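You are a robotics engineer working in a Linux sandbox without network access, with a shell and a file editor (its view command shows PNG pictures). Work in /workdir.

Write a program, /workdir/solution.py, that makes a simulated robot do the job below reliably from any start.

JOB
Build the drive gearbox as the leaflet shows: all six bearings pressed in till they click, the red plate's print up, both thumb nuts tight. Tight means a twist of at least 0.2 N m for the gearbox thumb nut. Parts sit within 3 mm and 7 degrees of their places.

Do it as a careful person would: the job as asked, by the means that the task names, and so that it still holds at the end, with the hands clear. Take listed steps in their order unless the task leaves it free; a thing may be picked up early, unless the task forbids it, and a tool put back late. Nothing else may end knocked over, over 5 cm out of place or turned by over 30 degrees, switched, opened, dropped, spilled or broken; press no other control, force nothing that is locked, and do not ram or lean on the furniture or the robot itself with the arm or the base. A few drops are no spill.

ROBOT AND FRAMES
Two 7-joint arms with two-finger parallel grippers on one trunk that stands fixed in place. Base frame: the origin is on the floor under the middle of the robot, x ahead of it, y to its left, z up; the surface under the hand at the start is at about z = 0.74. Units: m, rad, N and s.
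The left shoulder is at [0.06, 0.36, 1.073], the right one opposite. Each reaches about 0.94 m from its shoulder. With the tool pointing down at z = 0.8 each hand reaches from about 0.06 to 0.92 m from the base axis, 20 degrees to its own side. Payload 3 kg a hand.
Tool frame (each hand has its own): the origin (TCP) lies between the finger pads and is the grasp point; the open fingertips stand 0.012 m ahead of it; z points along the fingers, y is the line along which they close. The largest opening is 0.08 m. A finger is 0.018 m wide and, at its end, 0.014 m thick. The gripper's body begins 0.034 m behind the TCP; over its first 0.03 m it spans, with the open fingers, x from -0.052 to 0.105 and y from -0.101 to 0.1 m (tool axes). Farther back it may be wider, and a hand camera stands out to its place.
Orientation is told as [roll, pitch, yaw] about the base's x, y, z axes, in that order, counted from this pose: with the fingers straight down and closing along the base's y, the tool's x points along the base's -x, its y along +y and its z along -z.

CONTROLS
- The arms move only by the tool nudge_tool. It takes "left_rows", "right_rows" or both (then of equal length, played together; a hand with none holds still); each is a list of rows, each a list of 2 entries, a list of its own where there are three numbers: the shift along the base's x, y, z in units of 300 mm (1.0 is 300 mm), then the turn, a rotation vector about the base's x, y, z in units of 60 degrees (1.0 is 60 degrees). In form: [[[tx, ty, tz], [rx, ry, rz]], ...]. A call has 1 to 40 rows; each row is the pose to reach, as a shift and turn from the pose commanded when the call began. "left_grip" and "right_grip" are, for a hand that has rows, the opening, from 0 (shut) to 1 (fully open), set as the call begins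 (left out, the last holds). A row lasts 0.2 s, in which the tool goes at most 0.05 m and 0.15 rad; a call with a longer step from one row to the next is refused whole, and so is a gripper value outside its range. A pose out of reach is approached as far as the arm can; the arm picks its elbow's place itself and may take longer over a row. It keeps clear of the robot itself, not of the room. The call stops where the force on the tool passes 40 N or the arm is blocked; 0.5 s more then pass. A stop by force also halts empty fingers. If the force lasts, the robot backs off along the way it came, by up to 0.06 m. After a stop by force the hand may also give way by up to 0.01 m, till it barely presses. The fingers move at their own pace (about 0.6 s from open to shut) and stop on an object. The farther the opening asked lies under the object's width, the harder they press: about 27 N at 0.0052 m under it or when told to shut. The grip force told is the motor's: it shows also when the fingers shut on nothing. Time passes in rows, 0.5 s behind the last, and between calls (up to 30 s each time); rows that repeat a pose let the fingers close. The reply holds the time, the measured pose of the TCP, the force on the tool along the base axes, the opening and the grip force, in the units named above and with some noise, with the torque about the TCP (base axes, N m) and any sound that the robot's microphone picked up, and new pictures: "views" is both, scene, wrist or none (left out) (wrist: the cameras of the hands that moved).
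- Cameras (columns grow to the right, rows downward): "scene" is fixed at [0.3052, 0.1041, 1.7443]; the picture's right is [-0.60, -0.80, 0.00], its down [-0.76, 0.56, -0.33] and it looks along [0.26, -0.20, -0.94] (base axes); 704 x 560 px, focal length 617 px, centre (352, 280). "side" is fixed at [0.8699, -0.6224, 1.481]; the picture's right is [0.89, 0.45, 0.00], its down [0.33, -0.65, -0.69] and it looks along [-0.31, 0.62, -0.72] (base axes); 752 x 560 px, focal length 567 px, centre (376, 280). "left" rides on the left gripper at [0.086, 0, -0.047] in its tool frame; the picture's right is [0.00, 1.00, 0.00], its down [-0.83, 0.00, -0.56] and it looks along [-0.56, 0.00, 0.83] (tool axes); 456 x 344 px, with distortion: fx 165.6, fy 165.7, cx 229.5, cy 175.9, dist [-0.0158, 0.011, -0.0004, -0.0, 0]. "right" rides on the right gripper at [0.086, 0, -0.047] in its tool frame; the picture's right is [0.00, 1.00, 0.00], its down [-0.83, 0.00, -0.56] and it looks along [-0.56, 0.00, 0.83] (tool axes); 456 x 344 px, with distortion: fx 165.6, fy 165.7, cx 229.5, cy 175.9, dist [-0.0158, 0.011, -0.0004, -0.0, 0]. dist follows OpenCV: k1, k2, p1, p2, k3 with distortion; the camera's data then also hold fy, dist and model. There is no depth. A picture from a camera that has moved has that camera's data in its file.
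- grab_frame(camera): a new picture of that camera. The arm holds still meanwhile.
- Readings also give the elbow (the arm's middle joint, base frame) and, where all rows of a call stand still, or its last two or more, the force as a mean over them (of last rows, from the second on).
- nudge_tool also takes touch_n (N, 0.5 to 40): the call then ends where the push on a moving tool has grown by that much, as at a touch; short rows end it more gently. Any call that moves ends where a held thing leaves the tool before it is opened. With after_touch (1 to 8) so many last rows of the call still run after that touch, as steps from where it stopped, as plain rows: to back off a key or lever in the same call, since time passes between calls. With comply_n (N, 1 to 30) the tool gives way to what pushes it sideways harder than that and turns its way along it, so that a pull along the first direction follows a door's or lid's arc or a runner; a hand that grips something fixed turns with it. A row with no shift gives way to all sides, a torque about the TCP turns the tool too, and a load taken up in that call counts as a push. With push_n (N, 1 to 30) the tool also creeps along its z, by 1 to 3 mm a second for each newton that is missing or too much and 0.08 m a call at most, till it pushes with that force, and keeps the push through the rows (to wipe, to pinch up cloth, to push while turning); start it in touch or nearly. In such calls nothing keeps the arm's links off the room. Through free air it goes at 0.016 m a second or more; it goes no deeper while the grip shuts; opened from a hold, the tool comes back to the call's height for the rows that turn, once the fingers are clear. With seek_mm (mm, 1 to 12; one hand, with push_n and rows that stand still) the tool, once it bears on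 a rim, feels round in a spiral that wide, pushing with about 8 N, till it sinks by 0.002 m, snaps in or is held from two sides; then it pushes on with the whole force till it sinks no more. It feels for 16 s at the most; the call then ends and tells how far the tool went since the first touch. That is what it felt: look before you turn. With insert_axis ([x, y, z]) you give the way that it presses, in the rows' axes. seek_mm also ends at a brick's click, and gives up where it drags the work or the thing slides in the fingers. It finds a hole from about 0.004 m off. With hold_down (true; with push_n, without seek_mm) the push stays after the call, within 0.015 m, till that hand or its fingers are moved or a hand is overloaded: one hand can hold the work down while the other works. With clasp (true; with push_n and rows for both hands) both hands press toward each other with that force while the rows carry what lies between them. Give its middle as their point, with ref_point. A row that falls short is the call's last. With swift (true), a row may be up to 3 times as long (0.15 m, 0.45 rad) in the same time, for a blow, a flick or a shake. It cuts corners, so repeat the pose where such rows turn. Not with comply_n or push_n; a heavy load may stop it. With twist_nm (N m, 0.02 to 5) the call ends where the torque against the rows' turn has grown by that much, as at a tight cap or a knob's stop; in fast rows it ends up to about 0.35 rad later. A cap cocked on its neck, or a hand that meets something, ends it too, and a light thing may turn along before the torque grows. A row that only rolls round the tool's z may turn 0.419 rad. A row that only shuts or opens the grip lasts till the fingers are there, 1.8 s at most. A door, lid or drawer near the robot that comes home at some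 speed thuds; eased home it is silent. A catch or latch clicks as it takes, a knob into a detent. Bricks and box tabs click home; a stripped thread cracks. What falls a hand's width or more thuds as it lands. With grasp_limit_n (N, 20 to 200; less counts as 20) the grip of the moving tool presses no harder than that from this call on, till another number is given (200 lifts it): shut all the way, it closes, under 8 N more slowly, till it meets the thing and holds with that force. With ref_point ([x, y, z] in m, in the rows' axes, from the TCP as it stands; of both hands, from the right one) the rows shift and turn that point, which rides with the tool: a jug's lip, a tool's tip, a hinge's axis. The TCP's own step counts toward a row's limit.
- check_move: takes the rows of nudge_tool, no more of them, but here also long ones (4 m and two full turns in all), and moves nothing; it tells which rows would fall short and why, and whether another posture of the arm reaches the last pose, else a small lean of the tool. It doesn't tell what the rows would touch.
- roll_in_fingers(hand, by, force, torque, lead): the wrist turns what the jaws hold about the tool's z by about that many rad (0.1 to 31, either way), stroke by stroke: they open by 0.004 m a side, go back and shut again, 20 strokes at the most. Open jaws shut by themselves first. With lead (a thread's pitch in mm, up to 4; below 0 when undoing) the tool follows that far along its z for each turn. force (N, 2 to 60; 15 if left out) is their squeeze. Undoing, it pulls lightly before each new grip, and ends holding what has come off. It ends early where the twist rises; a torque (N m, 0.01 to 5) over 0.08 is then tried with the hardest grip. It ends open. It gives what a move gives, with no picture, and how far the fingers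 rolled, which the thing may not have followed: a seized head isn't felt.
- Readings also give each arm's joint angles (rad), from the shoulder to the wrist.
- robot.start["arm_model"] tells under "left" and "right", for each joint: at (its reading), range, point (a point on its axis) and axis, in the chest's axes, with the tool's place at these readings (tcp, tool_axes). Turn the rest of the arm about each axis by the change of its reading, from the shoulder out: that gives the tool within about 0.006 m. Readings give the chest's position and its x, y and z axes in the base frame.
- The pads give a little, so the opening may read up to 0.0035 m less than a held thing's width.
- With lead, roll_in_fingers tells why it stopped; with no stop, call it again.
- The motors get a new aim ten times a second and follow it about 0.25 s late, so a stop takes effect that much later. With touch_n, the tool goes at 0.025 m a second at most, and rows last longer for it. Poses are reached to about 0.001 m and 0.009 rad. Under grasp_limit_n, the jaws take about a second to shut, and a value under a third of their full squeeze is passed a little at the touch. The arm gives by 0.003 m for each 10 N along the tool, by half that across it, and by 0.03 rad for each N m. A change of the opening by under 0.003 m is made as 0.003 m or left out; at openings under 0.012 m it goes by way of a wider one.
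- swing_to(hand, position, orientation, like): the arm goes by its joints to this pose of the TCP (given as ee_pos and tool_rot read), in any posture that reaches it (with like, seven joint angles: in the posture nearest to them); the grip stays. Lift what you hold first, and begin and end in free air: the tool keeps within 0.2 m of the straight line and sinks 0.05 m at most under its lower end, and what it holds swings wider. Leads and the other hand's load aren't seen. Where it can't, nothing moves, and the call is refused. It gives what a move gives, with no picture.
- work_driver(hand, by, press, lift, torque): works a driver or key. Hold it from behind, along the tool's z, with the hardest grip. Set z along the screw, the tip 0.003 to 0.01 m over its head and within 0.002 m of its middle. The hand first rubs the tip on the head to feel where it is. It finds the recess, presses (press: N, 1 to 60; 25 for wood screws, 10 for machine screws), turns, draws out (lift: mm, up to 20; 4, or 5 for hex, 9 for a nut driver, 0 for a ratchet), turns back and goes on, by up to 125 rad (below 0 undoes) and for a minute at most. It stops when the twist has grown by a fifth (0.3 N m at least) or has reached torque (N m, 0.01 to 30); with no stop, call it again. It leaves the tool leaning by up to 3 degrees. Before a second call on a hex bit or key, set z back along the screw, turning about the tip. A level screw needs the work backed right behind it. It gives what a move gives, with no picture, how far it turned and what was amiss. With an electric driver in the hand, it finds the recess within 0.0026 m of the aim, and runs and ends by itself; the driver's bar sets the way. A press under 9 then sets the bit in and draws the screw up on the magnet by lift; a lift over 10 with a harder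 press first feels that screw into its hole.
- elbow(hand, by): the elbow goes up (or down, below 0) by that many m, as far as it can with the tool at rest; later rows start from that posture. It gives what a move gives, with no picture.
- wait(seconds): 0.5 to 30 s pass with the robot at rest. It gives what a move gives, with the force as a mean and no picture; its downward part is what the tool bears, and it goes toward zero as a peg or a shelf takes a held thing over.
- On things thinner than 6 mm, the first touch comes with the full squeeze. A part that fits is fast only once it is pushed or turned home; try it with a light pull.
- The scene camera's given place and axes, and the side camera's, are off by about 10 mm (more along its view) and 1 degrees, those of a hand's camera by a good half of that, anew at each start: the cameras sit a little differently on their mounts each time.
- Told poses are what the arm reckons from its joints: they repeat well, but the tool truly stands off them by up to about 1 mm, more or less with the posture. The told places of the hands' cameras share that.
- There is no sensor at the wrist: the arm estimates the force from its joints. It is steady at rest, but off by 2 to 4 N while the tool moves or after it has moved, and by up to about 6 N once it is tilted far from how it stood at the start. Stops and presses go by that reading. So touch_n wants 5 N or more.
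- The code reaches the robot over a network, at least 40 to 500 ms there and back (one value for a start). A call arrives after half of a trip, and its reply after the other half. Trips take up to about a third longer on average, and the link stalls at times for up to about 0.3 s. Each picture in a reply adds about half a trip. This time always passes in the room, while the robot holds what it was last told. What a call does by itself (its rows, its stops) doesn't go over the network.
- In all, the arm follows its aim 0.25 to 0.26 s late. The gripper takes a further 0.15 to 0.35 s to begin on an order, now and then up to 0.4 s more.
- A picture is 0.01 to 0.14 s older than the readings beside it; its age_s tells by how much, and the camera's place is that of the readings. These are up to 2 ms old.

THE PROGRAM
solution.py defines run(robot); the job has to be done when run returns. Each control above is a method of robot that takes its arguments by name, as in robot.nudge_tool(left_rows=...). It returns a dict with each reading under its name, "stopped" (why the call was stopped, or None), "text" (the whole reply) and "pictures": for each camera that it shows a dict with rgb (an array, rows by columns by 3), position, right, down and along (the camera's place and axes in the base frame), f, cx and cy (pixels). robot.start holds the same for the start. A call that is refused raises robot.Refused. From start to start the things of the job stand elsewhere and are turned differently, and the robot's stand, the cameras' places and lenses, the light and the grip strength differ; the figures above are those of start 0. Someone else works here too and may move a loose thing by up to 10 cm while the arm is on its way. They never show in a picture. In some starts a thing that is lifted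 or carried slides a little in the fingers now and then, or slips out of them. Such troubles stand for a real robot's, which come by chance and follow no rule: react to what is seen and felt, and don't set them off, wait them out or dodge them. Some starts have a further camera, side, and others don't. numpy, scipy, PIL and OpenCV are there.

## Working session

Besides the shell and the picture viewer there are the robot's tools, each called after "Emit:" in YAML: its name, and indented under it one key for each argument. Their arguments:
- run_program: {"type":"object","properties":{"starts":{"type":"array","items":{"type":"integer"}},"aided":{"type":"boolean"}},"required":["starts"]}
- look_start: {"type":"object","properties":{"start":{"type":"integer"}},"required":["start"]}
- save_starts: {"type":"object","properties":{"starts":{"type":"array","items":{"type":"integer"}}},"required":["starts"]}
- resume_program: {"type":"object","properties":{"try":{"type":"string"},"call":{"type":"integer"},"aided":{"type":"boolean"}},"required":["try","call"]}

Start 0 reads:
time: 0.0
left_ee_pos: [0.4853, 0.1895, 1.0737]
left_tool_rot: [-0.002, -0.002, 0.002]
left_contact_force: [0.0, 0.0, 0.0]
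left_wrist_torque: [0.0, 0.0, 0.0]
left_grip_width: 0.0799
left_gripper_force: 0.0
left_joint angles: [0.234, -0.271, 0.14, 2.358, 0.044, 1.051, 0.347]
left_elbow: [0.052, 0.3499, 1.3991]
right_ee_pos: [0.5292, -0.3417, 1.0186]
right_tool_rot: [0.0, 0.0, 0.0]
right_contact_force: [0.0, 0.0, 0.0]
right_wrist_torque: [0.0, 0.0, 0.0]
right_grip_width: 0.0799
right_gripper_force: 0.0
right_joint angles: [0.028, -0.168, 0.01, 2.403, 0.002, 0.904, 0.038]
right_elbow: [0.089, -0.358, 1.3981]
chest position: [0.0001, -0.0001, 1.0729]
chest axes: [[1.0, 0.0004, 0.0], [-0.0004, 1.0, 0.0], [0.0, 0.0, 1.0]]
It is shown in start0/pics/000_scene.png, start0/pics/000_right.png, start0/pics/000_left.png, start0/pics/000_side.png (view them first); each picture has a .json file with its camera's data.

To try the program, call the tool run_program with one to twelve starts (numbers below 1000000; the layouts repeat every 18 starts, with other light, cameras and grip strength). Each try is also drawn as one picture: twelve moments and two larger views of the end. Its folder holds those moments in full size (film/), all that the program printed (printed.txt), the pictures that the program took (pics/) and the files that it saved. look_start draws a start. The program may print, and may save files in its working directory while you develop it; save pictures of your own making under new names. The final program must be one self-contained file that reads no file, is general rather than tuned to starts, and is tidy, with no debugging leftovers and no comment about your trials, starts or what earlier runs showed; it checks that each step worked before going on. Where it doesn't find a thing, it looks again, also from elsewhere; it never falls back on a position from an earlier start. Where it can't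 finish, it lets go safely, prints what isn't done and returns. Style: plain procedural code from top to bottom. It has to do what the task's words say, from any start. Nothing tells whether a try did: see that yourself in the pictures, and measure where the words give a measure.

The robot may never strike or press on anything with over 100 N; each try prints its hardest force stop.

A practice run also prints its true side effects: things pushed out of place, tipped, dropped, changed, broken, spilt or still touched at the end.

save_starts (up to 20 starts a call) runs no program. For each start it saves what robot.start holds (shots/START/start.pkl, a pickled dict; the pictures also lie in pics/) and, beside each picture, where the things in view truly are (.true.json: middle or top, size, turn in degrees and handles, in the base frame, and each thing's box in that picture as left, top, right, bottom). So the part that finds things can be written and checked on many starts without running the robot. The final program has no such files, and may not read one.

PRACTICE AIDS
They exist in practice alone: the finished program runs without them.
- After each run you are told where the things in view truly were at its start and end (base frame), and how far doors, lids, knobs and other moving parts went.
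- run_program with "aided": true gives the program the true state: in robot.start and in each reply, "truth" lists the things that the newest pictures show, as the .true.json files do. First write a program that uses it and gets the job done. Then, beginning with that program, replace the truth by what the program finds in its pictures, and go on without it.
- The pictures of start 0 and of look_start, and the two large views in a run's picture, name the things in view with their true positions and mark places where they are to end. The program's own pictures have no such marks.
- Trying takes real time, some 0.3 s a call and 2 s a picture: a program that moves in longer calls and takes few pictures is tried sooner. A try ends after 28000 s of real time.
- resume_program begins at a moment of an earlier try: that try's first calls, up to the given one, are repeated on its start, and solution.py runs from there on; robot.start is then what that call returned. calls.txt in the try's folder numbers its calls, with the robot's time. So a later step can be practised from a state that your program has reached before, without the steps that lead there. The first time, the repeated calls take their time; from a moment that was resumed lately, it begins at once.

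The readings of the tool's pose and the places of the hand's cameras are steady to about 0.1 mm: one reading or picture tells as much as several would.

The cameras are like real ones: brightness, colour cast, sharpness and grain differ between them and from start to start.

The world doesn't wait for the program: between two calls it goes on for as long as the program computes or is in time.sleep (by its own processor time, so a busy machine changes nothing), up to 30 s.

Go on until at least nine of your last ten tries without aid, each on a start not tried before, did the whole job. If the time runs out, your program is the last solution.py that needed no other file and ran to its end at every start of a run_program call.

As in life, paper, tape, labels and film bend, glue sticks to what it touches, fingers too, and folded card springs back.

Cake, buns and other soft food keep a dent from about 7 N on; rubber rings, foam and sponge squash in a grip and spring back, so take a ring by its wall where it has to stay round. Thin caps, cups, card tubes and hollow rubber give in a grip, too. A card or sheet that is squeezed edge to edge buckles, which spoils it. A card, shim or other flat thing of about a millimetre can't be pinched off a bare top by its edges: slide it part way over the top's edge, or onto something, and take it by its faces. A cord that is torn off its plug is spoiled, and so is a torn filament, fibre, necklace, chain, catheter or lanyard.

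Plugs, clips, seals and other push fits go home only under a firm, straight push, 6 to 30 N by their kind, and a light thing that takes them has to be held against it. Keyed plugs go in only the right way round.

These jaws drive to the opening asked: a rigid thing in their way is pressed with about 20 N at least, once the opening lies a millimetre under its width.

```bash
cd /workdir; ls -laR . | head -50; cat start0/pics/*.json | head -150; nproc; free -g
```

```text
.:
total 16
drwxr-xr-x  4 agent agent 4096 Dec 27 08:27 .
drwxr-xr-x 22 root  root  4096 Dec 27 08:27 ..
drwxr-xr-x  2 agent agent 4096 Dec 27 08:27 pics
drwxr-xr-x  3 agent agent 4096 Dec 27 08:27 start0

./pics:
total 8
drwxr-xr-x 2 agent agent 4096 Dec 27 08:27 .
drwxr-xr-x 4 agent agent 4096 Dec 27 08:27 ..

./start0:
total 12
drwxr-xr-x 3 agent agent 4096 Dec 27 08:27 .
drwxr-xr-x 4 agent agent 4096 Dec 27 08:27 ..
drwxr-xr-x 2 agent agent 4096 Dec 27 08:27 pics

./start0/pics:
total 1812
drwxr-xr-x 2 agent agent   4096 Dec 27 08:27 .
drwxr-xr-x 3 agent agent   4096 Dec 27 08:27 ..
-rw-r--r-- 1 agent agent    268 Jan  1  1970 000_left.json
-rw-r--r-- 1 agent agent 259265 Jan  1  1970 000_left.png
-rw-r--r-- 1 agent agent    269 Jan  1  1970 000_right.json
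-rw-r--r-- 1 agent agent 257317 Jan  1  1970 000_right.png
-rw-r--r-- 1 agent agent    199 Jan  1  1970 000_scene.json
-rw-r--r-- 1 agent agent 625771 Jan  1  1970 000_scene.png
-rw-r--r-- 1 agent agent    197 Jan  1  1970 000_side.json
-rw-r--r-- 1 agent agent 682965 Jan  1  1970 000_side.png
{"position": [0.3989, 0.1896, 1.1206], "right": [-0.002, 1.0, -0.0006], "down": [0.8258, 0.002, 0.564], "along": [0.564, 0.0006, -0.8258], "f": 165.6, "cx": 229.5, "cy": 175.9, "fy": 165.7, "dist": [-0.0158, 0.011, -0.0004, -0.0, 0], "model": "radial", "age_s": 0.024}{"position": [0.4437, -0.3429, 1.0651], "right": [0.0001, 1.0, 0.001], "down": [0.8265, -0.0006, 0.563], "along": [0.563, 0.0008, -0.8265], "f": 165.6, "cx": 229.5, "cy": 175.9, "fy": 165.7, "dist": [-0.0158, 0.011, -0.0004, -0.0, 0], "model": "radial", "age_s": 0.048}{"position": [0.3052, 0.1041, 1.7443], "right": [-0.5966, -0.8026, 0.0], "down": [-0.7577, 0.5632, -0.3296], "along": [0.2645, -0.1966, -0.9441], "f": 617.3, "cx": 352.0, "cy": 280.0, "age_s": 0.026}{"position": [0.8699, -0.6224, 1.481], "right": [0.8931, 0.4498, 0.0], "down": [0.3251, -0.6455, -0.6911], "along": [-0.3109, 0.6172, -0.7228], "f": 567.4, "cx": 376.0, "cy": 280.0, "age_s": 0.054}2
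               total        used        free      shared  buff/cache   available
Mem:               3           0           3           0           0           3
Swap:              0           0           0
```

View /workdir/start0/pics/000_scene.png

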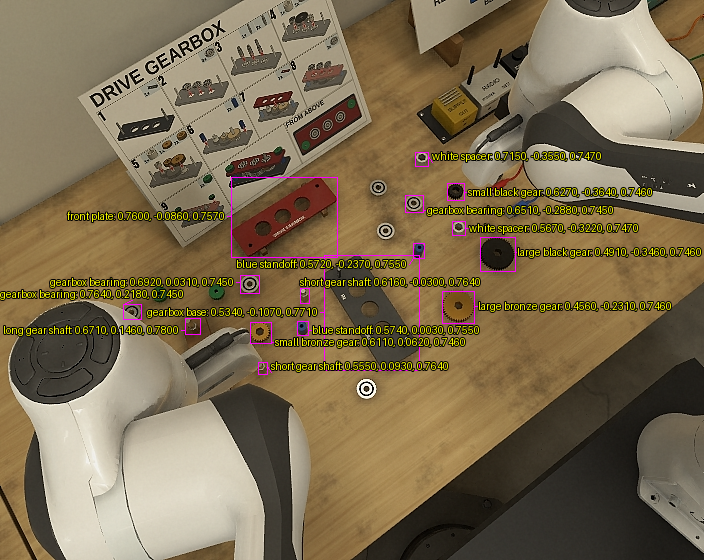

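View /workdir/start0/pics/000_side.png

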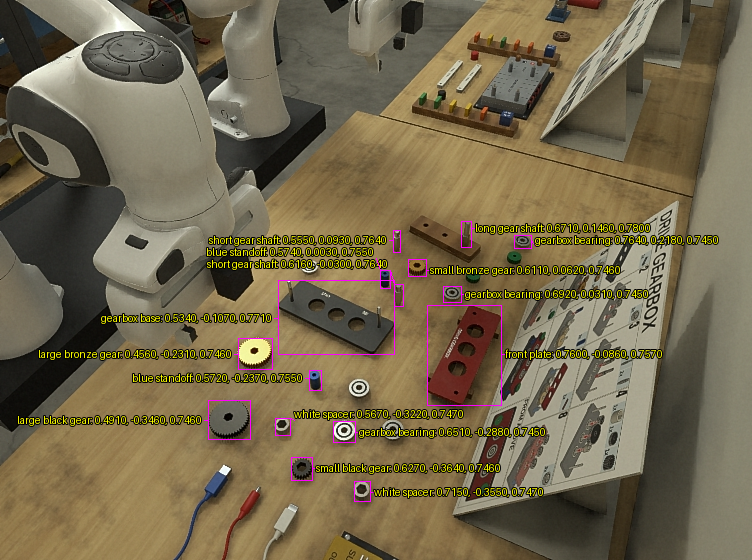

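View /workdir/start0/pics/000_left.png

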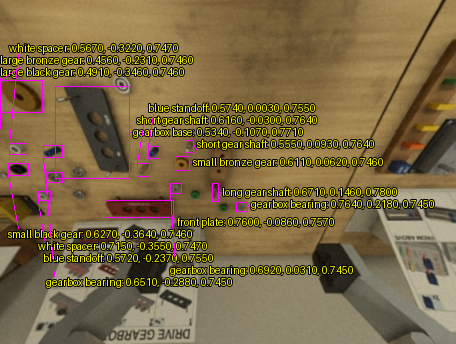

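View /workdir/start0/pics/000_right.png

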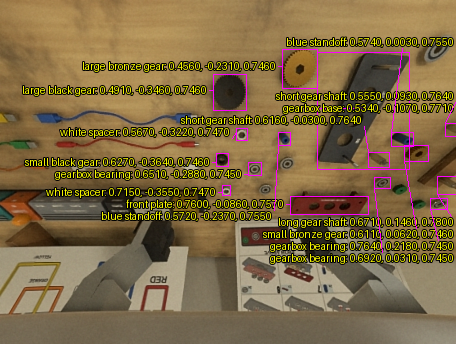

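Emit:
save_starts:
  starts: [0,1,2,3,4,5,6,7,8,9,10,11,12,13,14,15,16,17]

```text
shots/0: start.pkl, pics/000_scene.true.json, pics/000_right.true.json, pics/000_left.true.json, pics/000_side.true.json
shots/1: start.pkl, pics/000_scene.true.json, pics/000_right.true.json, pics/000_left.true.json, pics/000_side.true.json
shots/2: start.pkl, pics/000_scene.true.json, pics/000_right.true.json, pics/000_left.true.json, pics/000_side.true.json
shots/3: start.pkl, pics/000_scene.true.json, pics/000_right.true.json, pics/000_left.true.json, pics/000_side.true.json
shots/4: start.pkl, pics/000_scene.true.json, pics/000_right.true.json, pics/000_left.true.json, pics/000_side.true.json
shots/5: start.pkl, pics/000_scene.true.json, pics/000_right.true.json, pics/000_left.true.json, pics/000_side.true.json
shots/6: start.pkl, pics/000_scene.true.json, pics/000_right.true.json, pics/000_left.true.json, pics/000_side.true.json
shots/7: start.pkl, pics/000_scene.true.json, pics/000_right.true.json, pics/000_left.true.json, pics/000_side.true.json
shots/8: start.pkl, pics/000_scene.true.json, pics/000_right.true.json, pics/000_left.true.json, pics/000_side.true.json
shots/9: start.pkl, pics/000_scene.true.json, pics/000_right.true.json, pics/000_left.true.json, pics/000_side.true.json
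shots/10: start.pkl, pics/000_scene.true.json, pics/000_right.true.json, pics/000_left.true.json, pics/000_side.true.json
shots/11: start.pkl, pics/000_scene.true.json, pics/000_right.true.json, pics/000_left.true.json, pics/000_side.true.json
shots/12: start.pkl, pics/000_scene.true.json, pics/000_right.true.json, pics/000_left.true.json, pics/000_side.true.json
shots/13: start.pkl, pics/000_scene.true.json, pics/000_right.true.json, pics/000_left.true.json, pics/000_side.true.json
shots/14: start.pkl, pics/000_scene.true.json, pics/000_right.true.json, pics/000_left.true.json, pics/000_side.true.json
shots/15: start.pkl, pics/000_scene.true.json, pics/000_right.true.json, pics/000_left.true.json, pics/000_side.true.json
shots/16: start.pkl, pics/000_scene.true.json, pics/000_right.true.json, pics/000_left.true.json, pics/000_side.true.json
shots/17: start.pkl, pics/000_scene.true.json, pics/000_right.true.json, pics/000_left.true.json, pics/000_side.true.json
```

```bash
cd /workdir; ls -R shots/0 shots/1; cat shots/0/pics/000_scene.true.json; echo; cat shots/0/pics/000_side.true.json; python3 -c "
import pickle
d=pickle.load(open('shots/0/start.pkl','rb'))
for k,v in d.items():
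    if k!='pictures': print(k,':',v)
for k,v in d['pictures'].items():
    print(k,{a:b for a,b in v.items() if a!='rgb'})
"; python3 -V; pip list 2>/dev/null
```

```text
shots/0:
pics
start.pkl

shots/0/pics:
000_left.json
000_left.png
000_left.true.json
000_right.json
000_right.png
000_right.true.json
000_scene.json
000_scene.png
000_scene.true.json
000_side.json
000_side.png
000_side.true.json

shots/1:
pics
start.pkl

shots/1/pics:
000_left.json
000_left.png
000_left.true.json
000_right.json
000_right.png
000_right.true.json
000_scene.json
000_scene.png
000_scene.true.json
000_side.json
000_side.png
000_side.true.json
{"time_s": 0.0, "things": [{"name": "gearbox base", "centre": [0.534, -0.107, 0.771], "size": [0.194, 0.072, 0.063], "yaw": 175.0, "tilt": 0, "foot_top_z": [0.74, 0.803], "box": [324, 255, 419, 370]}, {"name": "front plate", "centre": [0.76, -0.086, 0.757], "size": [0.188, 0.058, 0.006], "yaw": -90.0, "tilt": 0, "foot_top_z": [0.754, 0.76], "box": [231, 177, 337, 257]}, {"name": "short gear shaft", "centre": [0.616, -0.03, 0.764], "size": [0.015, 0.013, 0.048], "yaw": 147.0, "tilt": 0, "foot_top_z": [0.74, 0.788], "box": [300, 288, 309, 303]}, {"name": "short gear shaft", "centre": [0.555, 0.093, 0.764], "size": [0.015, 0.013, 0.048], "yaw": -4.0, "tilt": 0, "foot_top_z": [0.74, 0.788], "box": [258, 362, 267, 374]}, {"name": "long gear shaft", "centre": [0.671, 0.146, 0.78], "size": [0.015, 0.013, 0.066], "yaw": -103.0, "tilt": 0, "foot_top_z": [0.747, 0.813], "box": [185, 318, 200, 334]}, {"name": "small black gear", "centre": [0.627, -0.364, 0.746], "size": [0.025, 0.025, 0.012], "yaw": -166.0, "tilt": 0, "foot_top_z": [0.74, 0.752], "box": [447, 183, 464, 200]}, {"name": "large black gear", "centre": [0.491, -0.346, 0.746], "size": [0.055, 0.055, 0.012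], "yaw": -131.0, "tilt": 0, "foot_top_z": [0.74, 0.752], "box": [480, 237, 515, 271]}, {"name": "small bronze gear", "centre": [0.611, 0.062, 0.746], "size": [0.03, 0.03, 0.012], "yaw": 18.0, "tilt": 0, "foot_top_z": [0.74, 0.752], "box": [250, 322, 271, 343]}, {"name": "large bronze gear", "centre": [0.456, -0.231, 0.746], "size": [0.05, 0.05, 0.012], "yaw": 8.0, "tilt": 0, "foot_top_z": [0.74, 0.752], "box": [442, 291, 474, 323]}, {"name": "white spacer", "centre": [0.715, -0.355, 0.747], "size": [0.021, 0.021, 0.014], "yaw": 74.0, "tilt": 0, "foot_top_z": [0.74, 0.753], "box": [415, 152, 428, 166]}, {"name": "white spacer", "centre": [0.567, -0.322, 0.747], "size": [0.021, 0.021, 0.014], "yaw": -93.0, "tilt": 0, "foot_top_z": [0.74, 0.753], "box": [452, 221, 465, 235]}, {"name": "blue standoff", "centre": [0.574, 0.003, 0.755], "size": [0.016, 0.016, 0.029], "yaw": -43.0, "tilt": 0, "foot_top_z": [0.74, 0.769], "box": [297, 321, 308, 335]}, {"name": "blue standoff", "centre": [0.572, -0.237, 0.755], "size": [0.016, 0.016, 0.029], "yaw": -131.0, "tilt": 0, "foot_top_z": [0.74, 0.769], "box": [413, 243, 424, 258]}, {"name": "gearbox bearing", "centre": [0.764, 0.218, 0.745], "size": [0.032, 0.032, 0.009], "yaw": 150.0, "tilt": 0, "foot_top_z": [0.74, 0.749], "box": [123, 304, 141, 319]}, {"name": "gearbox bearing", "centre": [0.692, 0.031, 0.745], "size": [0.032, 0.032, 0.009], "yaw": -173.0, "tilt": 0, "foot_top_z": [0.74, 0.749], "box": [240, 275, 259, 293]}, {"name": "gearbox bearing", "centre": [0.651, -0.288, 0.745], "size": [0.032, 0.032, 0.009], "yaw": 123.0, "tilt": 0, "foot_top_z": [0.74, 0.749], "box": [405, 195, 423, 212]}]}
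{"time_s": 0.0, "things": [{"name": "gearbox base", "centre": [0.534, -0.107, 0.771], "size": [0.194, 0.072, 0.063], "yaw": 175.0, "tilt": 0, "foot_top_z": [0.74, 0.803], "box": [278, 280, 394, 354]}, {"name": "front plate", "centre": [0.76, -0.086, 0.757], "size": [0.188, 0.058, 0.006], "yaw": -90.0, "tilt": 0, "foot_top_z": [0.754, 0.76], "box": [427, 305, 501, 405]}, {"name": "short gear shaft", "centre": [0.616, -0.03, 0.764], "size": [0.015, 0.013, 0.048], "yaw": 147.0, "tilt": 0, "foot_top_z": [0.74, 0.788], "box": [394, 284, 403, 306]}, {"name": "short gear shaft", "centre": [0.555, 0.093, 0.764], "size": [0.015, 0.013, 0.048], "yaw": -4.0, "tilt": 0, "foot_top_z": [0.74, 0.788], "box": [393, 230, 400, 252]}, {"name": "long gear shaft", "centre": [0.671, 0.146, 0.78], "size": [0.015, 0.013, 0.066], "yaw": -103.0, "tilt": 0, "foot_top_z": [0.747, 0.813], "box": [461, 221, 471, 247]}, {"name": "small black gear", "centre": [0.627, -0.364, 0.746], "size": [0.025, 0.025, 0.012], "yaw": -166.0, "tilt": 0, "foot_top_z": [0.74, 0.752], "box": [291, 457, 312, 480]}, {"name": "large black gear", "centre": [0.491, -0.346, 0.746], "size": [0.055, 0.055, 0.012], "yaw": -131.0, "tilt": 0, "foot_top_z": [0.74, 0.752], "box": [208, 400, 250, 439]}, {"name": "small bronze gear", "centre": [0.611, 0.062, 0.746], "size": [0.03, 0.03, 0.012], "yaw": 18.0, "tilt": 0, "foot_top_z": [0.74, 0.752], "box": [408, 259, 426, 276]}, {"name": "large bronze gear", "centre": [0.456, -0.231, 0.746], "size": [0.05, 0.05, 0.012], "yaw": 8.0, "tilt": 0, "foot_top_z": [0.74, 0.752], "box": [238, 338, 272, 369]}, {"name": "white spacer", "centre": [0.715, -0.355, 0.747], "size": [0.021, 0.021, 0.014], "yaw": 74.0, "tilt": 0, "foot_top_z": [0.74, 0.753], "box": [354, 481, 370, 501]}, {"name": "white spacer",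 "centre": [0.567, -0.322, 0.747], "size": [0.021, 0.021, 0.014], "yaw": -93.0, "tilt": 0, "foot_top_z": [0.74, 0.753], "box": [275, 418, 290, 435]}, {"name": "blue standoff", "centre": [0.574, 0.003, 0.755], "size": [0.016, 0.016, 0.029], "yaw": -43.0, "tilt": 0, "foot_top_z": [0.74, 0.769], "box": [380, 270, 390, 288]}, {"name": "blue standoff", "centre": [0.572, -0.237, 0.755], "size": [0.016, 0.016, 0.029], "yaw": -131.0, "tilt": 0, "foot_top_z": [0.74, 0.769], "box": [309, 370, 321, 390]}, {"name": "gearbox bearing", "centre": [0.764, 0.218, 0.745], "size": [0.032, 0.032, 0.009], "yaw": 150.0, "tilt": 0, "foot_top_z": [0.74, 0.749], "box": [514, 235, 531, 248]}, {"name": "gearbox bearing", "centre": [0.692, 0.031, 0.745], "size": [0.032, 0.032, 0.009], "yaw": -173.0, "tilt": 0, "foot_top_z": [0.74, 0.749], "box": [443, 286, 461, 302]}, {"name": "gearbox bearing", "centre": [0.651, -0.288, 0.745], "size": [0.032, 0.032, 0.009], "yaw": 123.0, "tilt": 0, "foot_top_z": [0.74, 0.749], "box": [333, 421, 355, 442]}]}stopped : None
text : time: 0.0
left_ee_pos: [0.4853, 0.1895, 1.0737]
left_tool_rot: [-0.002, -0.002, 0.002]
left_contact_force: [0.0, 0.0, 0.0]
left_wrist_torque: [0.0, 0.0, 0.0]
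left_grip_width: 0.0799
left_gripper_force: 0.0
left_joint angles: [0.234, -0.271, 0.14, 2.358, 0.044, 1.051, 0.347]
left_elbow: [0.052, 0.3499, 1.3991]
right_ee_pos: [0.5292, -0.3417, 1.0186]
right_tool_rot: [0.0, 0.0, 0.0]
right_contact_force: [0.0, 0.0, 0.0]
right_wrist_torque: [0.0, 0.0, 0.0]
right_grip_width: 0.0799
right_gripper_force: 0.0
right_joint angles: [0.028, -0.168, 0.01, 2.403, 0.002, 0.904, 0.038]
right_elbow: [0.089, -0.358, 1.3981]
chest position: [0.0001, -0.0001, 1.0729]
chest axes: [[1.0, 0.0004, 0.0], [-0.0004, 1.0, 0.0], [0.0, 0.0, 1.0]]
time : 0.0
left_ee_pos : [0.4853, 0.1895, 1.0737]
left_tool_rot : [-0.002, -0.002, 0.002]
left_contact_force : [0.0, 0.0, 0.0]
left_wrist_torque : [0.0, 0.0, 0.0]
left_grip_width : 0.0799
left_gripper_force : 0.0
left_joint angles : [0.234, -0.271, 0.14, 2.358, 0.044, 1.051, 0.347]
left_elbow : [0.052, 0.3499, 1.3991]
right_ee_pos : [0.5292, -0.3417, 1.0186]
right_tool_rot : [0.0, 0.0, 0.0]
right_contact_force : [0.0, 0.0, 0.0]
right_wrist_torque : [0.0, 0.0, 0.0]
right_grip_width : 0.0799
right_gripper_force : 0.0
right_joint angles : [0.028, -0.168, 0.01, 2.403, 0.002, 0.904, 0.038]
right_elbow : [0.089, -0.358, 1.3981]
chest position : [0.0001, -0.0001, 1.0729]
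chest axes : [[1.0, 0.0004, 0.0], [-0.0004, 1.0, 0.0], [0.0, 0.0, 1.0]]
arm_model : {'left': {'at': [0.2344, -0.2707, 0.13928, 2.35811, 0.04363, 1.05051, 0.34819], 'range': [[-2.86234, 2.86234], [-1.72788, 1.72788], [-2.86234, 2.86234], [0.10472, 3.03687], [-2.86234, 2.86234], [-0.57596, 3.12414], [-3.64774, 2.07694]], 'point': [[0.06, 0.36, 0.0], [0.06, 0.36, 0.0], [-0.0222, 0.3796, 0.3045], [0.0517, 0.3502, 0.3263], [0.4025, 0.2194, 0.2075], [0.4025, 0.2194, 0.2075], [0.4854, 0.1894, 0.1007]], 'axis': [[0.0, 0.0, -1.0], [0.2323, 0.9726, 0.0], [0.2602, -0.0621, -0.9636], [0.3601, 0.9322, 0.0371], [-0.8166, 0.2957, 0.4958], [0.3401, 0.9404, -0.0007], [-0.0012, 0.0012, 1.0]], 'slides': [False, False, False, False, False, False, False], 'tcp': [0.4855, 0.1892, 0.0007], 'tool_axes': [[-1.0, -0.0011, -0.0012], [-0.0011, 1.0, -0.0012], [0.0012, -0.0012, -1.0]]}, 'right': {'at': [0.02862, -0.16668, 0.00995, 2.40419, 0.00209, 0.90443, 0.03805], 'range': [[-2.86234, 2.86234], [-1.72788, 1.72788], [-2.86234, 2.86234], [0.10472, 3.03687], [-2.86234, 2.86234], [-0.57596, 3.12414], [-3.64774, 2.07694]], 'point': [[0.06, -0.36, 0.0], [0.06, -0.36, 0.0], [0.0076, -0.3615, 0.3116], [0.0889, -0.3584, 0.3253], [0.4414, -0.3451, 0.1527], [0.4414, -0.3451, 0.1527], [0.5293, -0.3419, 0.0457]], 'axis': [[0.0, 0.0, 1.0], [-0.0285, 0.9996, 0.0], [-0.1659, -0.0047, 0.9861], [-0.0383, 0.9993, -0.0016], [0.7853, 0.0291, -0.6184], [-0.037, 0.9993, 0.0], [-0.0003, 0.0, -1.0]], 'slides': [False, False, False, False, False, False, False], 'tcp': [0.5293, -0.3419, -0.0543], 'tool_axes': [[-1.0, 0.001, 0.0003], [0.001, 1.0, 0.0], [-0.0003, 0.0, -1.0]]}}
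scene {'position': array([0.3052, 0.1041, 1.7443]), 'right': array([-0.5966, -0.8026,  0.    ]), 'down': array([-0.7577,  0.5632, -0.3296]), 'along': array([ 0.2645, -0.1966, -0.9441]), 'f': 617.3, 'cx': 352.0, 'cy': 280.0, 'age_s': 0.026}
right {'position': array([ 0.4437, -0.3429,  1.0651]), 'right': array([1.e-04, 1.e+00, 1.e-03]), 'down': array([ 8.265e-01, -6.000e-04,  5.630e-01]), 'along': array([ 5.630e-01,  8.000e-04, -8.265e-01]), 'f': 165.6, 'cx': 229.5, 'cy': 175.9, 'fy': 165.7, 'dist': array([-0.0158,  0.011 , -0.0004, -0.    ,  0.    ]), 'model': 'radial', 'age_s': 0.048}
left {'position': array([0.3989, 0.1896, 1.1206]), 'right': array([-2.e-03,  1.e+00, -6.e-04]), 'down': array([0.8258, 0.002 , 0.564 ]), 'along': array([ 5.640e-01,  6.000e-04, -8.258e-01]), 'f': 165.6, 'cx': 229.5, 'cy': 175.9, 'fy': 165.7, 'dist': array([-0.0158,  0.011 , -0.0004, -0.    ,  0.    ]), 'model': 'radial', 'age_s': 0.024}
side {'position': array([ 0.8699, -0.6224,  1.481 ]), 'right': array([0.8931, 0.4498, 0.    ]), 'down': array([ 0.3251, -0.6455, -0.6911]), 'along': array([-0.3109,  0.6172, -0.7228]), 'f': 567.4, 'cx': 376.0, 'cy': 280.0, 'age_s': 0.054}
Python 3.13.15
```

```bash
cd /workdir; mkdir -p v; python3 -c "
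import pickle,cv2,numpy as np
print(cv2.__version__, np.__version__)
import scipy; print(scipy.__version__)
d=pickle.load(open('shots/0/start.pkl','rb'))
im=d['pictures']['scene']['rgb'][:,:,::-1]
cv2.imwrite('v/a.png',cv2.resize(im[0:260,60:400],None,fx=4,fy=4,interpolation=cv2.INTER_CUBIC))
cv2.imwrite('v/b.png',cv2.resize(im[130:420,100:540],None,fx=3,fy=3,interpolation=cv2.INTER_CUBIC))
im=d['pictures']['side']['rgb'][:,:,::-1]
cv2.imwrite('v/c.png',cv2.resize(im[200:520,190:550],None,fx=3.5,fy=3.5,interpolation=cv2.INTER_CUBIC))
ims=[]
for s in range(18):
    d=pickle.load(open(f'shots/{s}/start.pkl','rb'))
    ims.append(d['pictures']['scene']['rgb'][:,:,::-1]); print(s,ims[-1].shape,d['pictures']['scene']['position'],d['pictures']['scene']['along'],d['pictures']['scene']['f'], d['pictures']['left']['rgb'].shape,d['pictures']['left']['f'],d['left_ee_pos'],d['right_ee_pos'], list(d['pictures']))
"
```

```text
4.12.0 2.3.5
1.16.1
0 (560, 704, 3) [0.3052 0.1041 1.7443] [ 0.2645 -0.1966 -0.9441] 617.3 (344, 456, 3) 165.6 [0.4853, 0.1895, 1.0737] [0.5292, -0.3417, 1.0186] ['scene', 'right', 'left', 'side']
1 (560, 704, 3) [0.4482 0.0768 1.7897] [ 0.243   0.0894 -0.9659] 754.2 (344, 456, 3) 165.6 [0.4358, 0.333, 1.0326] [0.4074, -0.0481, 1.0807] ['scene', 'right', 'left', 'side']
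2 (560, 704, 3) [0.4712 0.1977 1.7669] [ 0.1702 -0.2122 -0.9623] 672.3 (344, 456, 3) 165.6 [0.4701, 0.2997, 1.0521] [0.5698, -0.1391, 0.9989] ['scene', 'right', 'left', 'side']
3 (560, 704, 3) [ 0.3575 -0.0107  1.787 ] [ 0.1902 -0.0111 -0.9817] 670.7 (344, 456, 3) 165.6 [0.5199, 0.2709, 1.006] [0.4854, -0.2561, 1.0855] ['scene', 'right', 'left', 'side']
4 (560, 704, 3) [ 0.2048 -0.1133  1.7136] [ 0.3748  0.1968 -0.906 ] 725.1 (344, 456, 3) 165.6 [0.4988, 0.2914, 1.0034] [0.6097, -0.2315, 1.0181] ['scene', 'right', 'left', 'side']
5 (560, 704, 3) [0.3048 0.1668 1.7278] [ 0.2839 -0.083  -0.9552] 628.4 (344, 456, 3) 165.6 [0.5432, 0.4288, 1.0851] [0.4929, -0.1446, 1.0599] ['scene', 'right', 'left', 'side']
6 (560, 704, 3) [0.624  0.0945 1.7687] [-0.0274 -0.1859 -0.9822] 618.9 (344, 456, 3) 165.6 [0.5435, 0.209, 1.0361] [0.6013, -0.213, 1.0043] ['scene', 'right', 'left', 'side']
7 (560, 704, 3) [ 0.5963 -0.0399  1.7728] [ 0.0024  0.0834 -0.9965] 585.2 (344, 456, 3) 165.6 [0.5373, 0.2816, 1.0385] [0.5103, -0.2103, 1.0119] ['scene', 'right', 'left', 'side']
8 (560, 704, 3) [0.4793 0.1318 1.7795] [ 0.1195 -0.0236 -0.9926] 577.2 (344, 456, 3) 165.6 [0.4648, 0.2711, 1.0387] [0.54, -0.103, 1.0684] ['scene', 'right', 'left', 'side']
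9 (560, 704, 3) [ 0.319  -0.097   1.7563] [ 0.1961  0.0936 -0.9761] 521.2 (344, 456, 3) 165.6 [0.6157, 0.2149, 1.0451] [0.5381, -0.3227, 1.007] ['scene', 'right', 'left', 'side']
10 (560, 704, 3) [0.6213 0.166  1.8305] [-0.0035 -0.0854 -0.9963] 687.0 (344, 456, 3) 165.6 [0.4971, 0.246, 1.0568] [0.6144, -0.2067, 1.0394] ['scene', 'right', 'left', 'side']
11 (560, 704, 3) [0.4141 0.1508 1.7534] [ 0.2387 -0.0846 -0.9674] 736.5 (344, 456, 3) 165.6 [0.447, 0.2951, 1.0751] [0.6375, -0.1904, 1.0455] ['scene', 'right', 'left', 'side']
12 (560, 704, 3) [ 0.4455 -0.0517  1.8267] [ 0.1413  0.007  -0.9899] 665.9 (344, 456, 3) 165.6 [0.5433, 0.2178, 1.0508] [0.5539, -0.2784, 1.0397] ['scene', 'right', 'left', 'side']
13 (560, 704, 3) [ 0.4185 -0.0587  1.7625] [ 0.1079  0.1604 -0.9811] 607.0 (344, 456, 3) 165.6 [0.4953, 0.3149, 1.0428] [0.5266, -0.2017, 1.0482] ['scene', 'right', 'left', 'side']
14 (560, 704, 3) [0.8712 0.0485 1.7108] [-0.2781 -0.1055 -0.9548] 639.2 (344, 456, 3) 165.6 [0.5636, 0.2502, 1.0524] [0.5033, -0.2285, 1.0779] ['scene', 'right', 'left', 'side']
15 (560, 704, 3) [ 0.2496 -0.0236  1.8107] [ 0.2908  0.0163 -0.9566] 627.6 (344, 456, 3) 165.6 [0.5821, 0.3559, 1.0425] [0.5974, -0.2653, 1.0138] ['scene', 'right', 'left', 'side']
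16 (560, 704, 3) [0.4051 0.3323 1.7371] [ 0.1407 -0.3315 -0.9329] 715.9 (344, 456, 3) 165.6 [0.4564, 0.3579, 1.0] [0.5483, -0.1437, 1.0151] ['scene', 'right', 'left', 'side']
17 (560, 704, 3) [0.3063 0.076  1.7803] [ 0.2841  0.1097 -0.9525] 704.1 (344, 456, 3) 165.6 [0.5335, 0.4292, 1.0059] [0.5005, -0.1293, 1.0412] ['scene', 'right', 'left', 'side']
```

View /workdir/v/a.png

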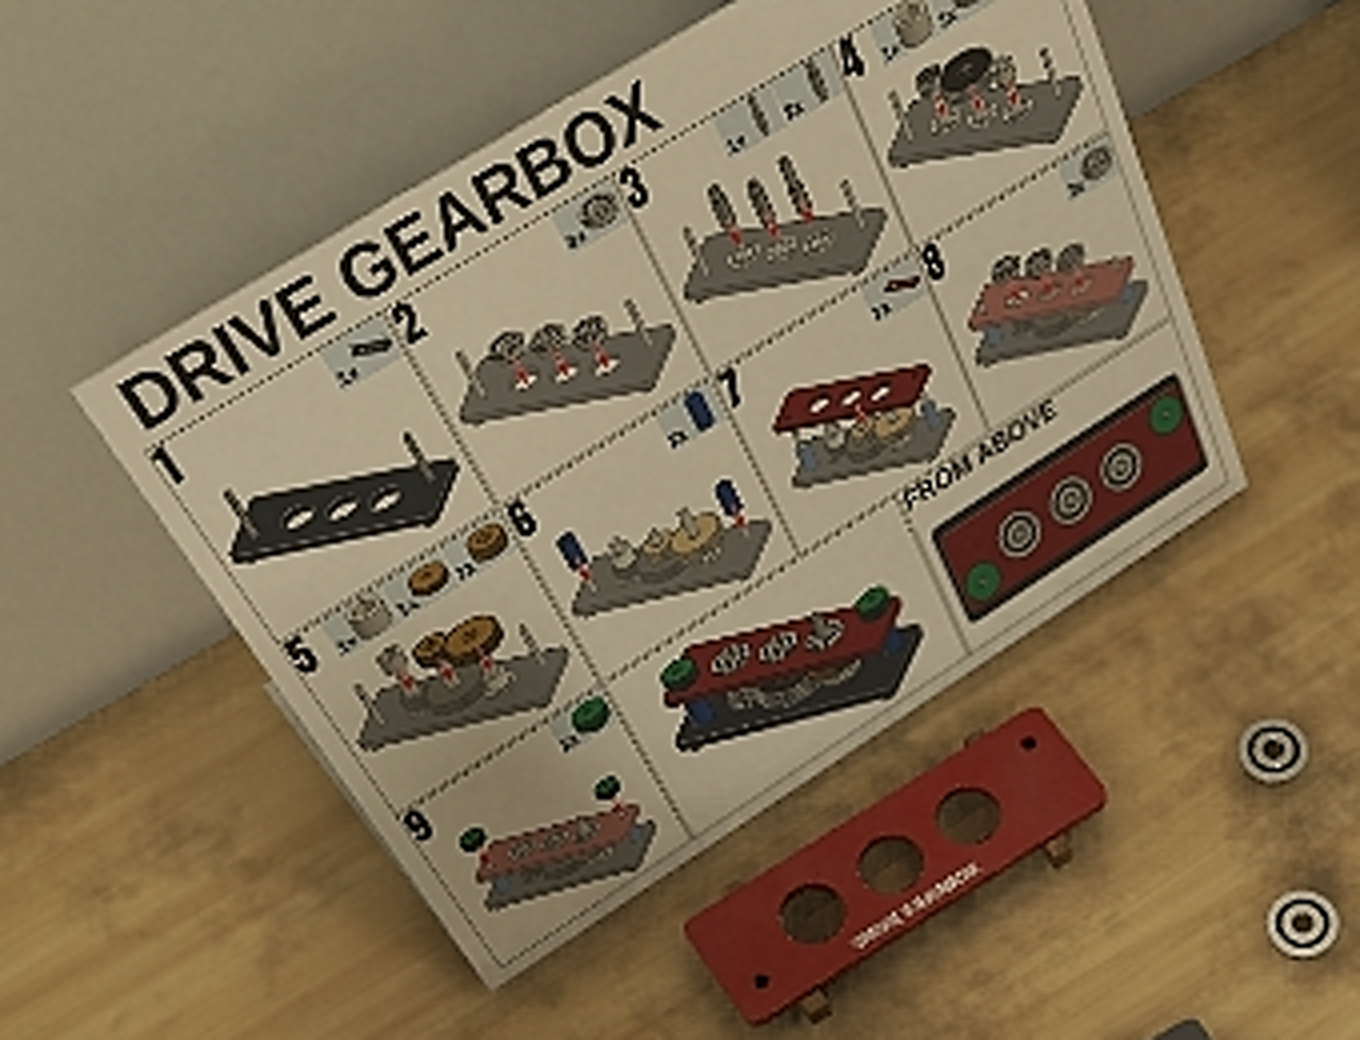

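View /workdir/v/b.png

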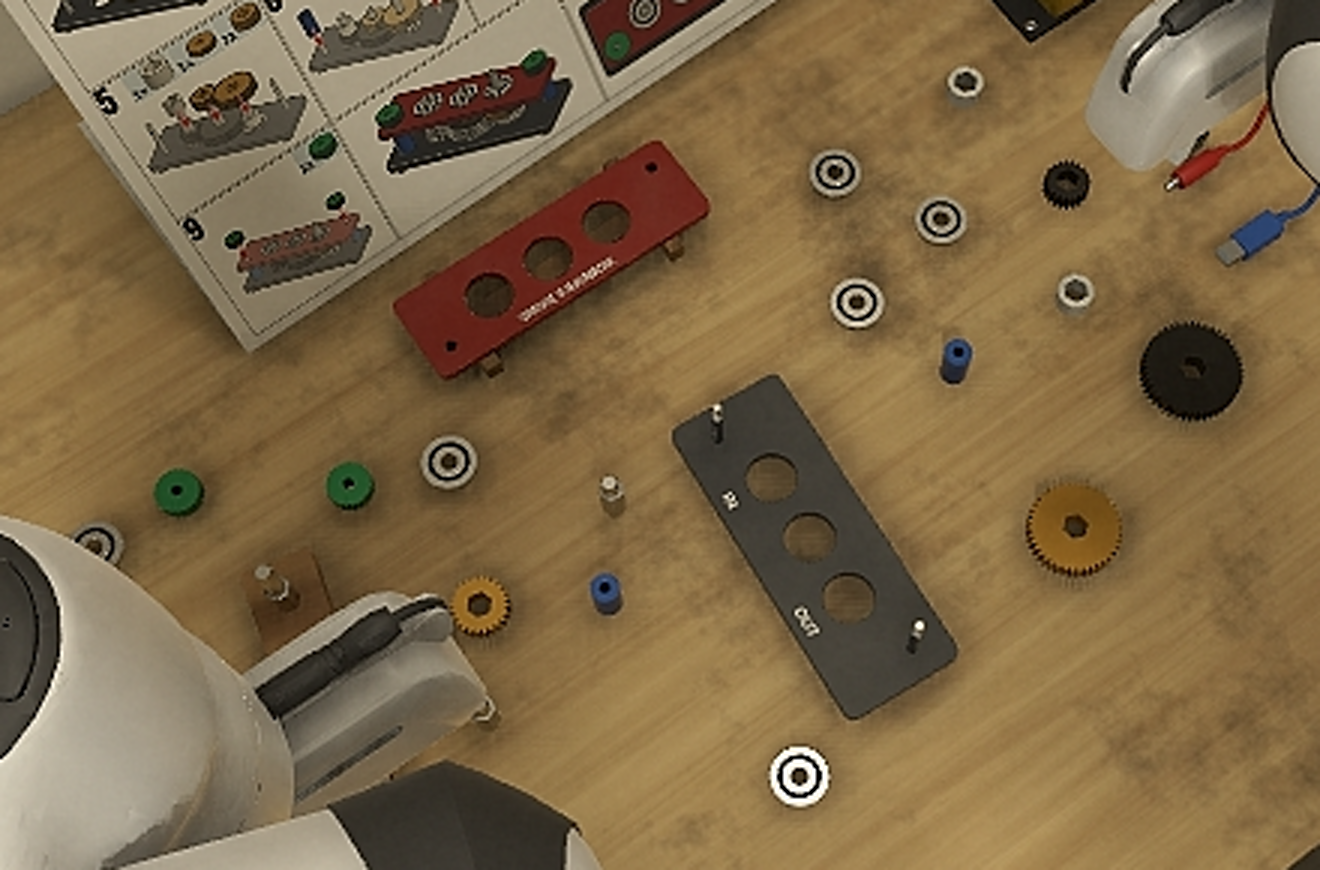

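View /workdir/v/c.png

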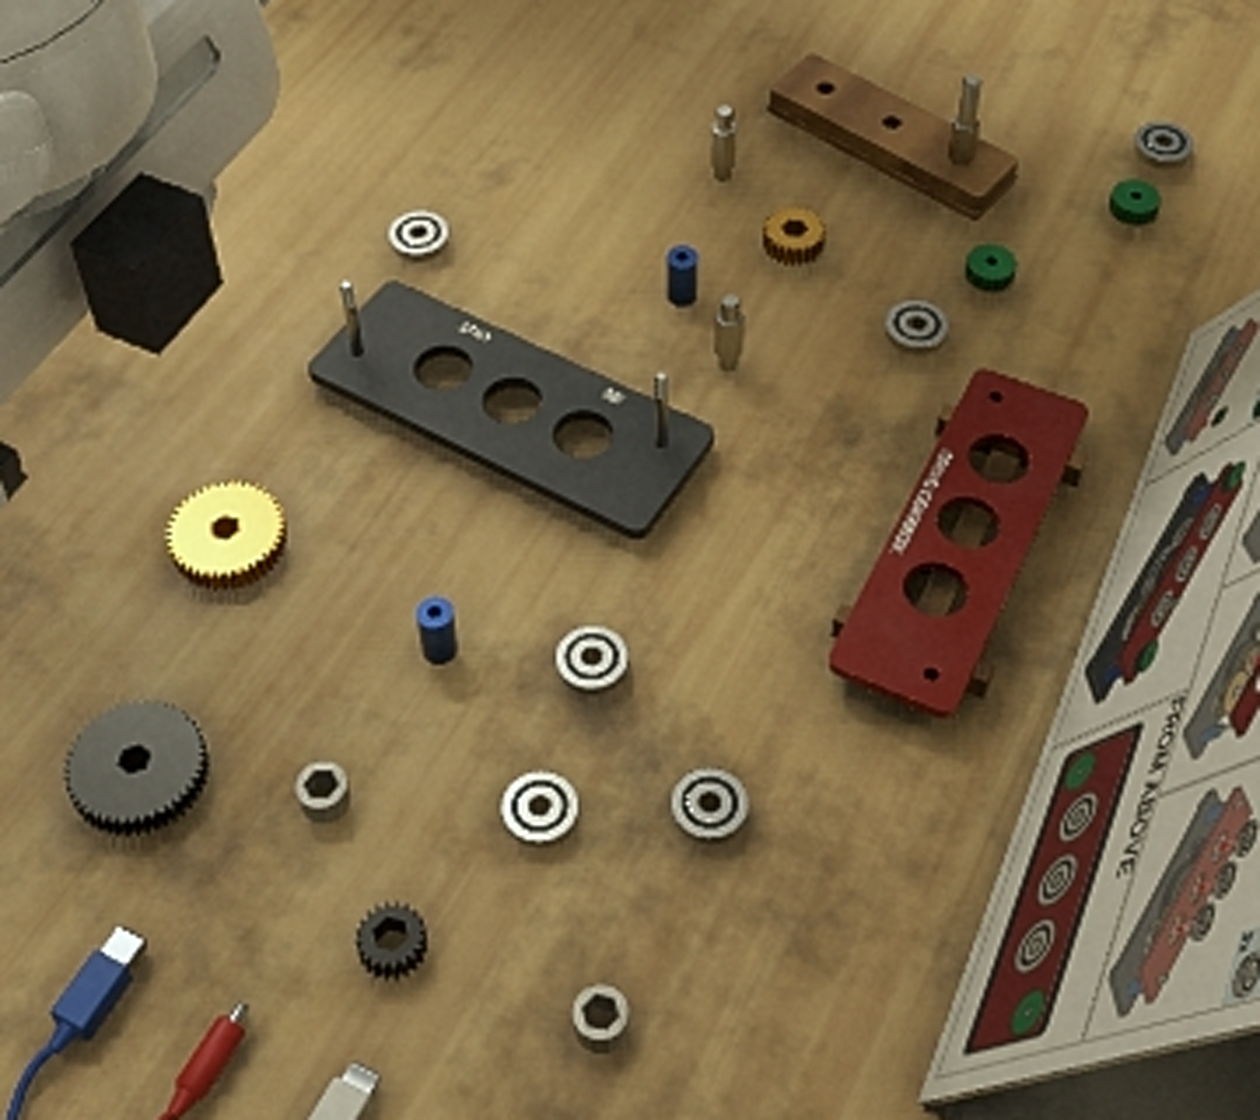

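```bash
cd /workdir; python3 -c "
import pickle,cv2,numpy as np
ims=[]
for s in range(18):
    d=pickle.load(open(f'shots/{s}/start.pkl','rb'))
    im=d['pictures']['scene']['rgb'][:,:,::-1].copy(); cv2.putText(im,str(s),(10,40),0,1.2,(0,255,255),2); ims.append(im)
for k in range(3):
    a=ims[k*6:k*6+6]
    cv2.imwrite(f'v/m{k}.png',np.vstack([np.hstack(a[:3]),np.hstack(a[3:])]))
"
```

```text
(no output)
```

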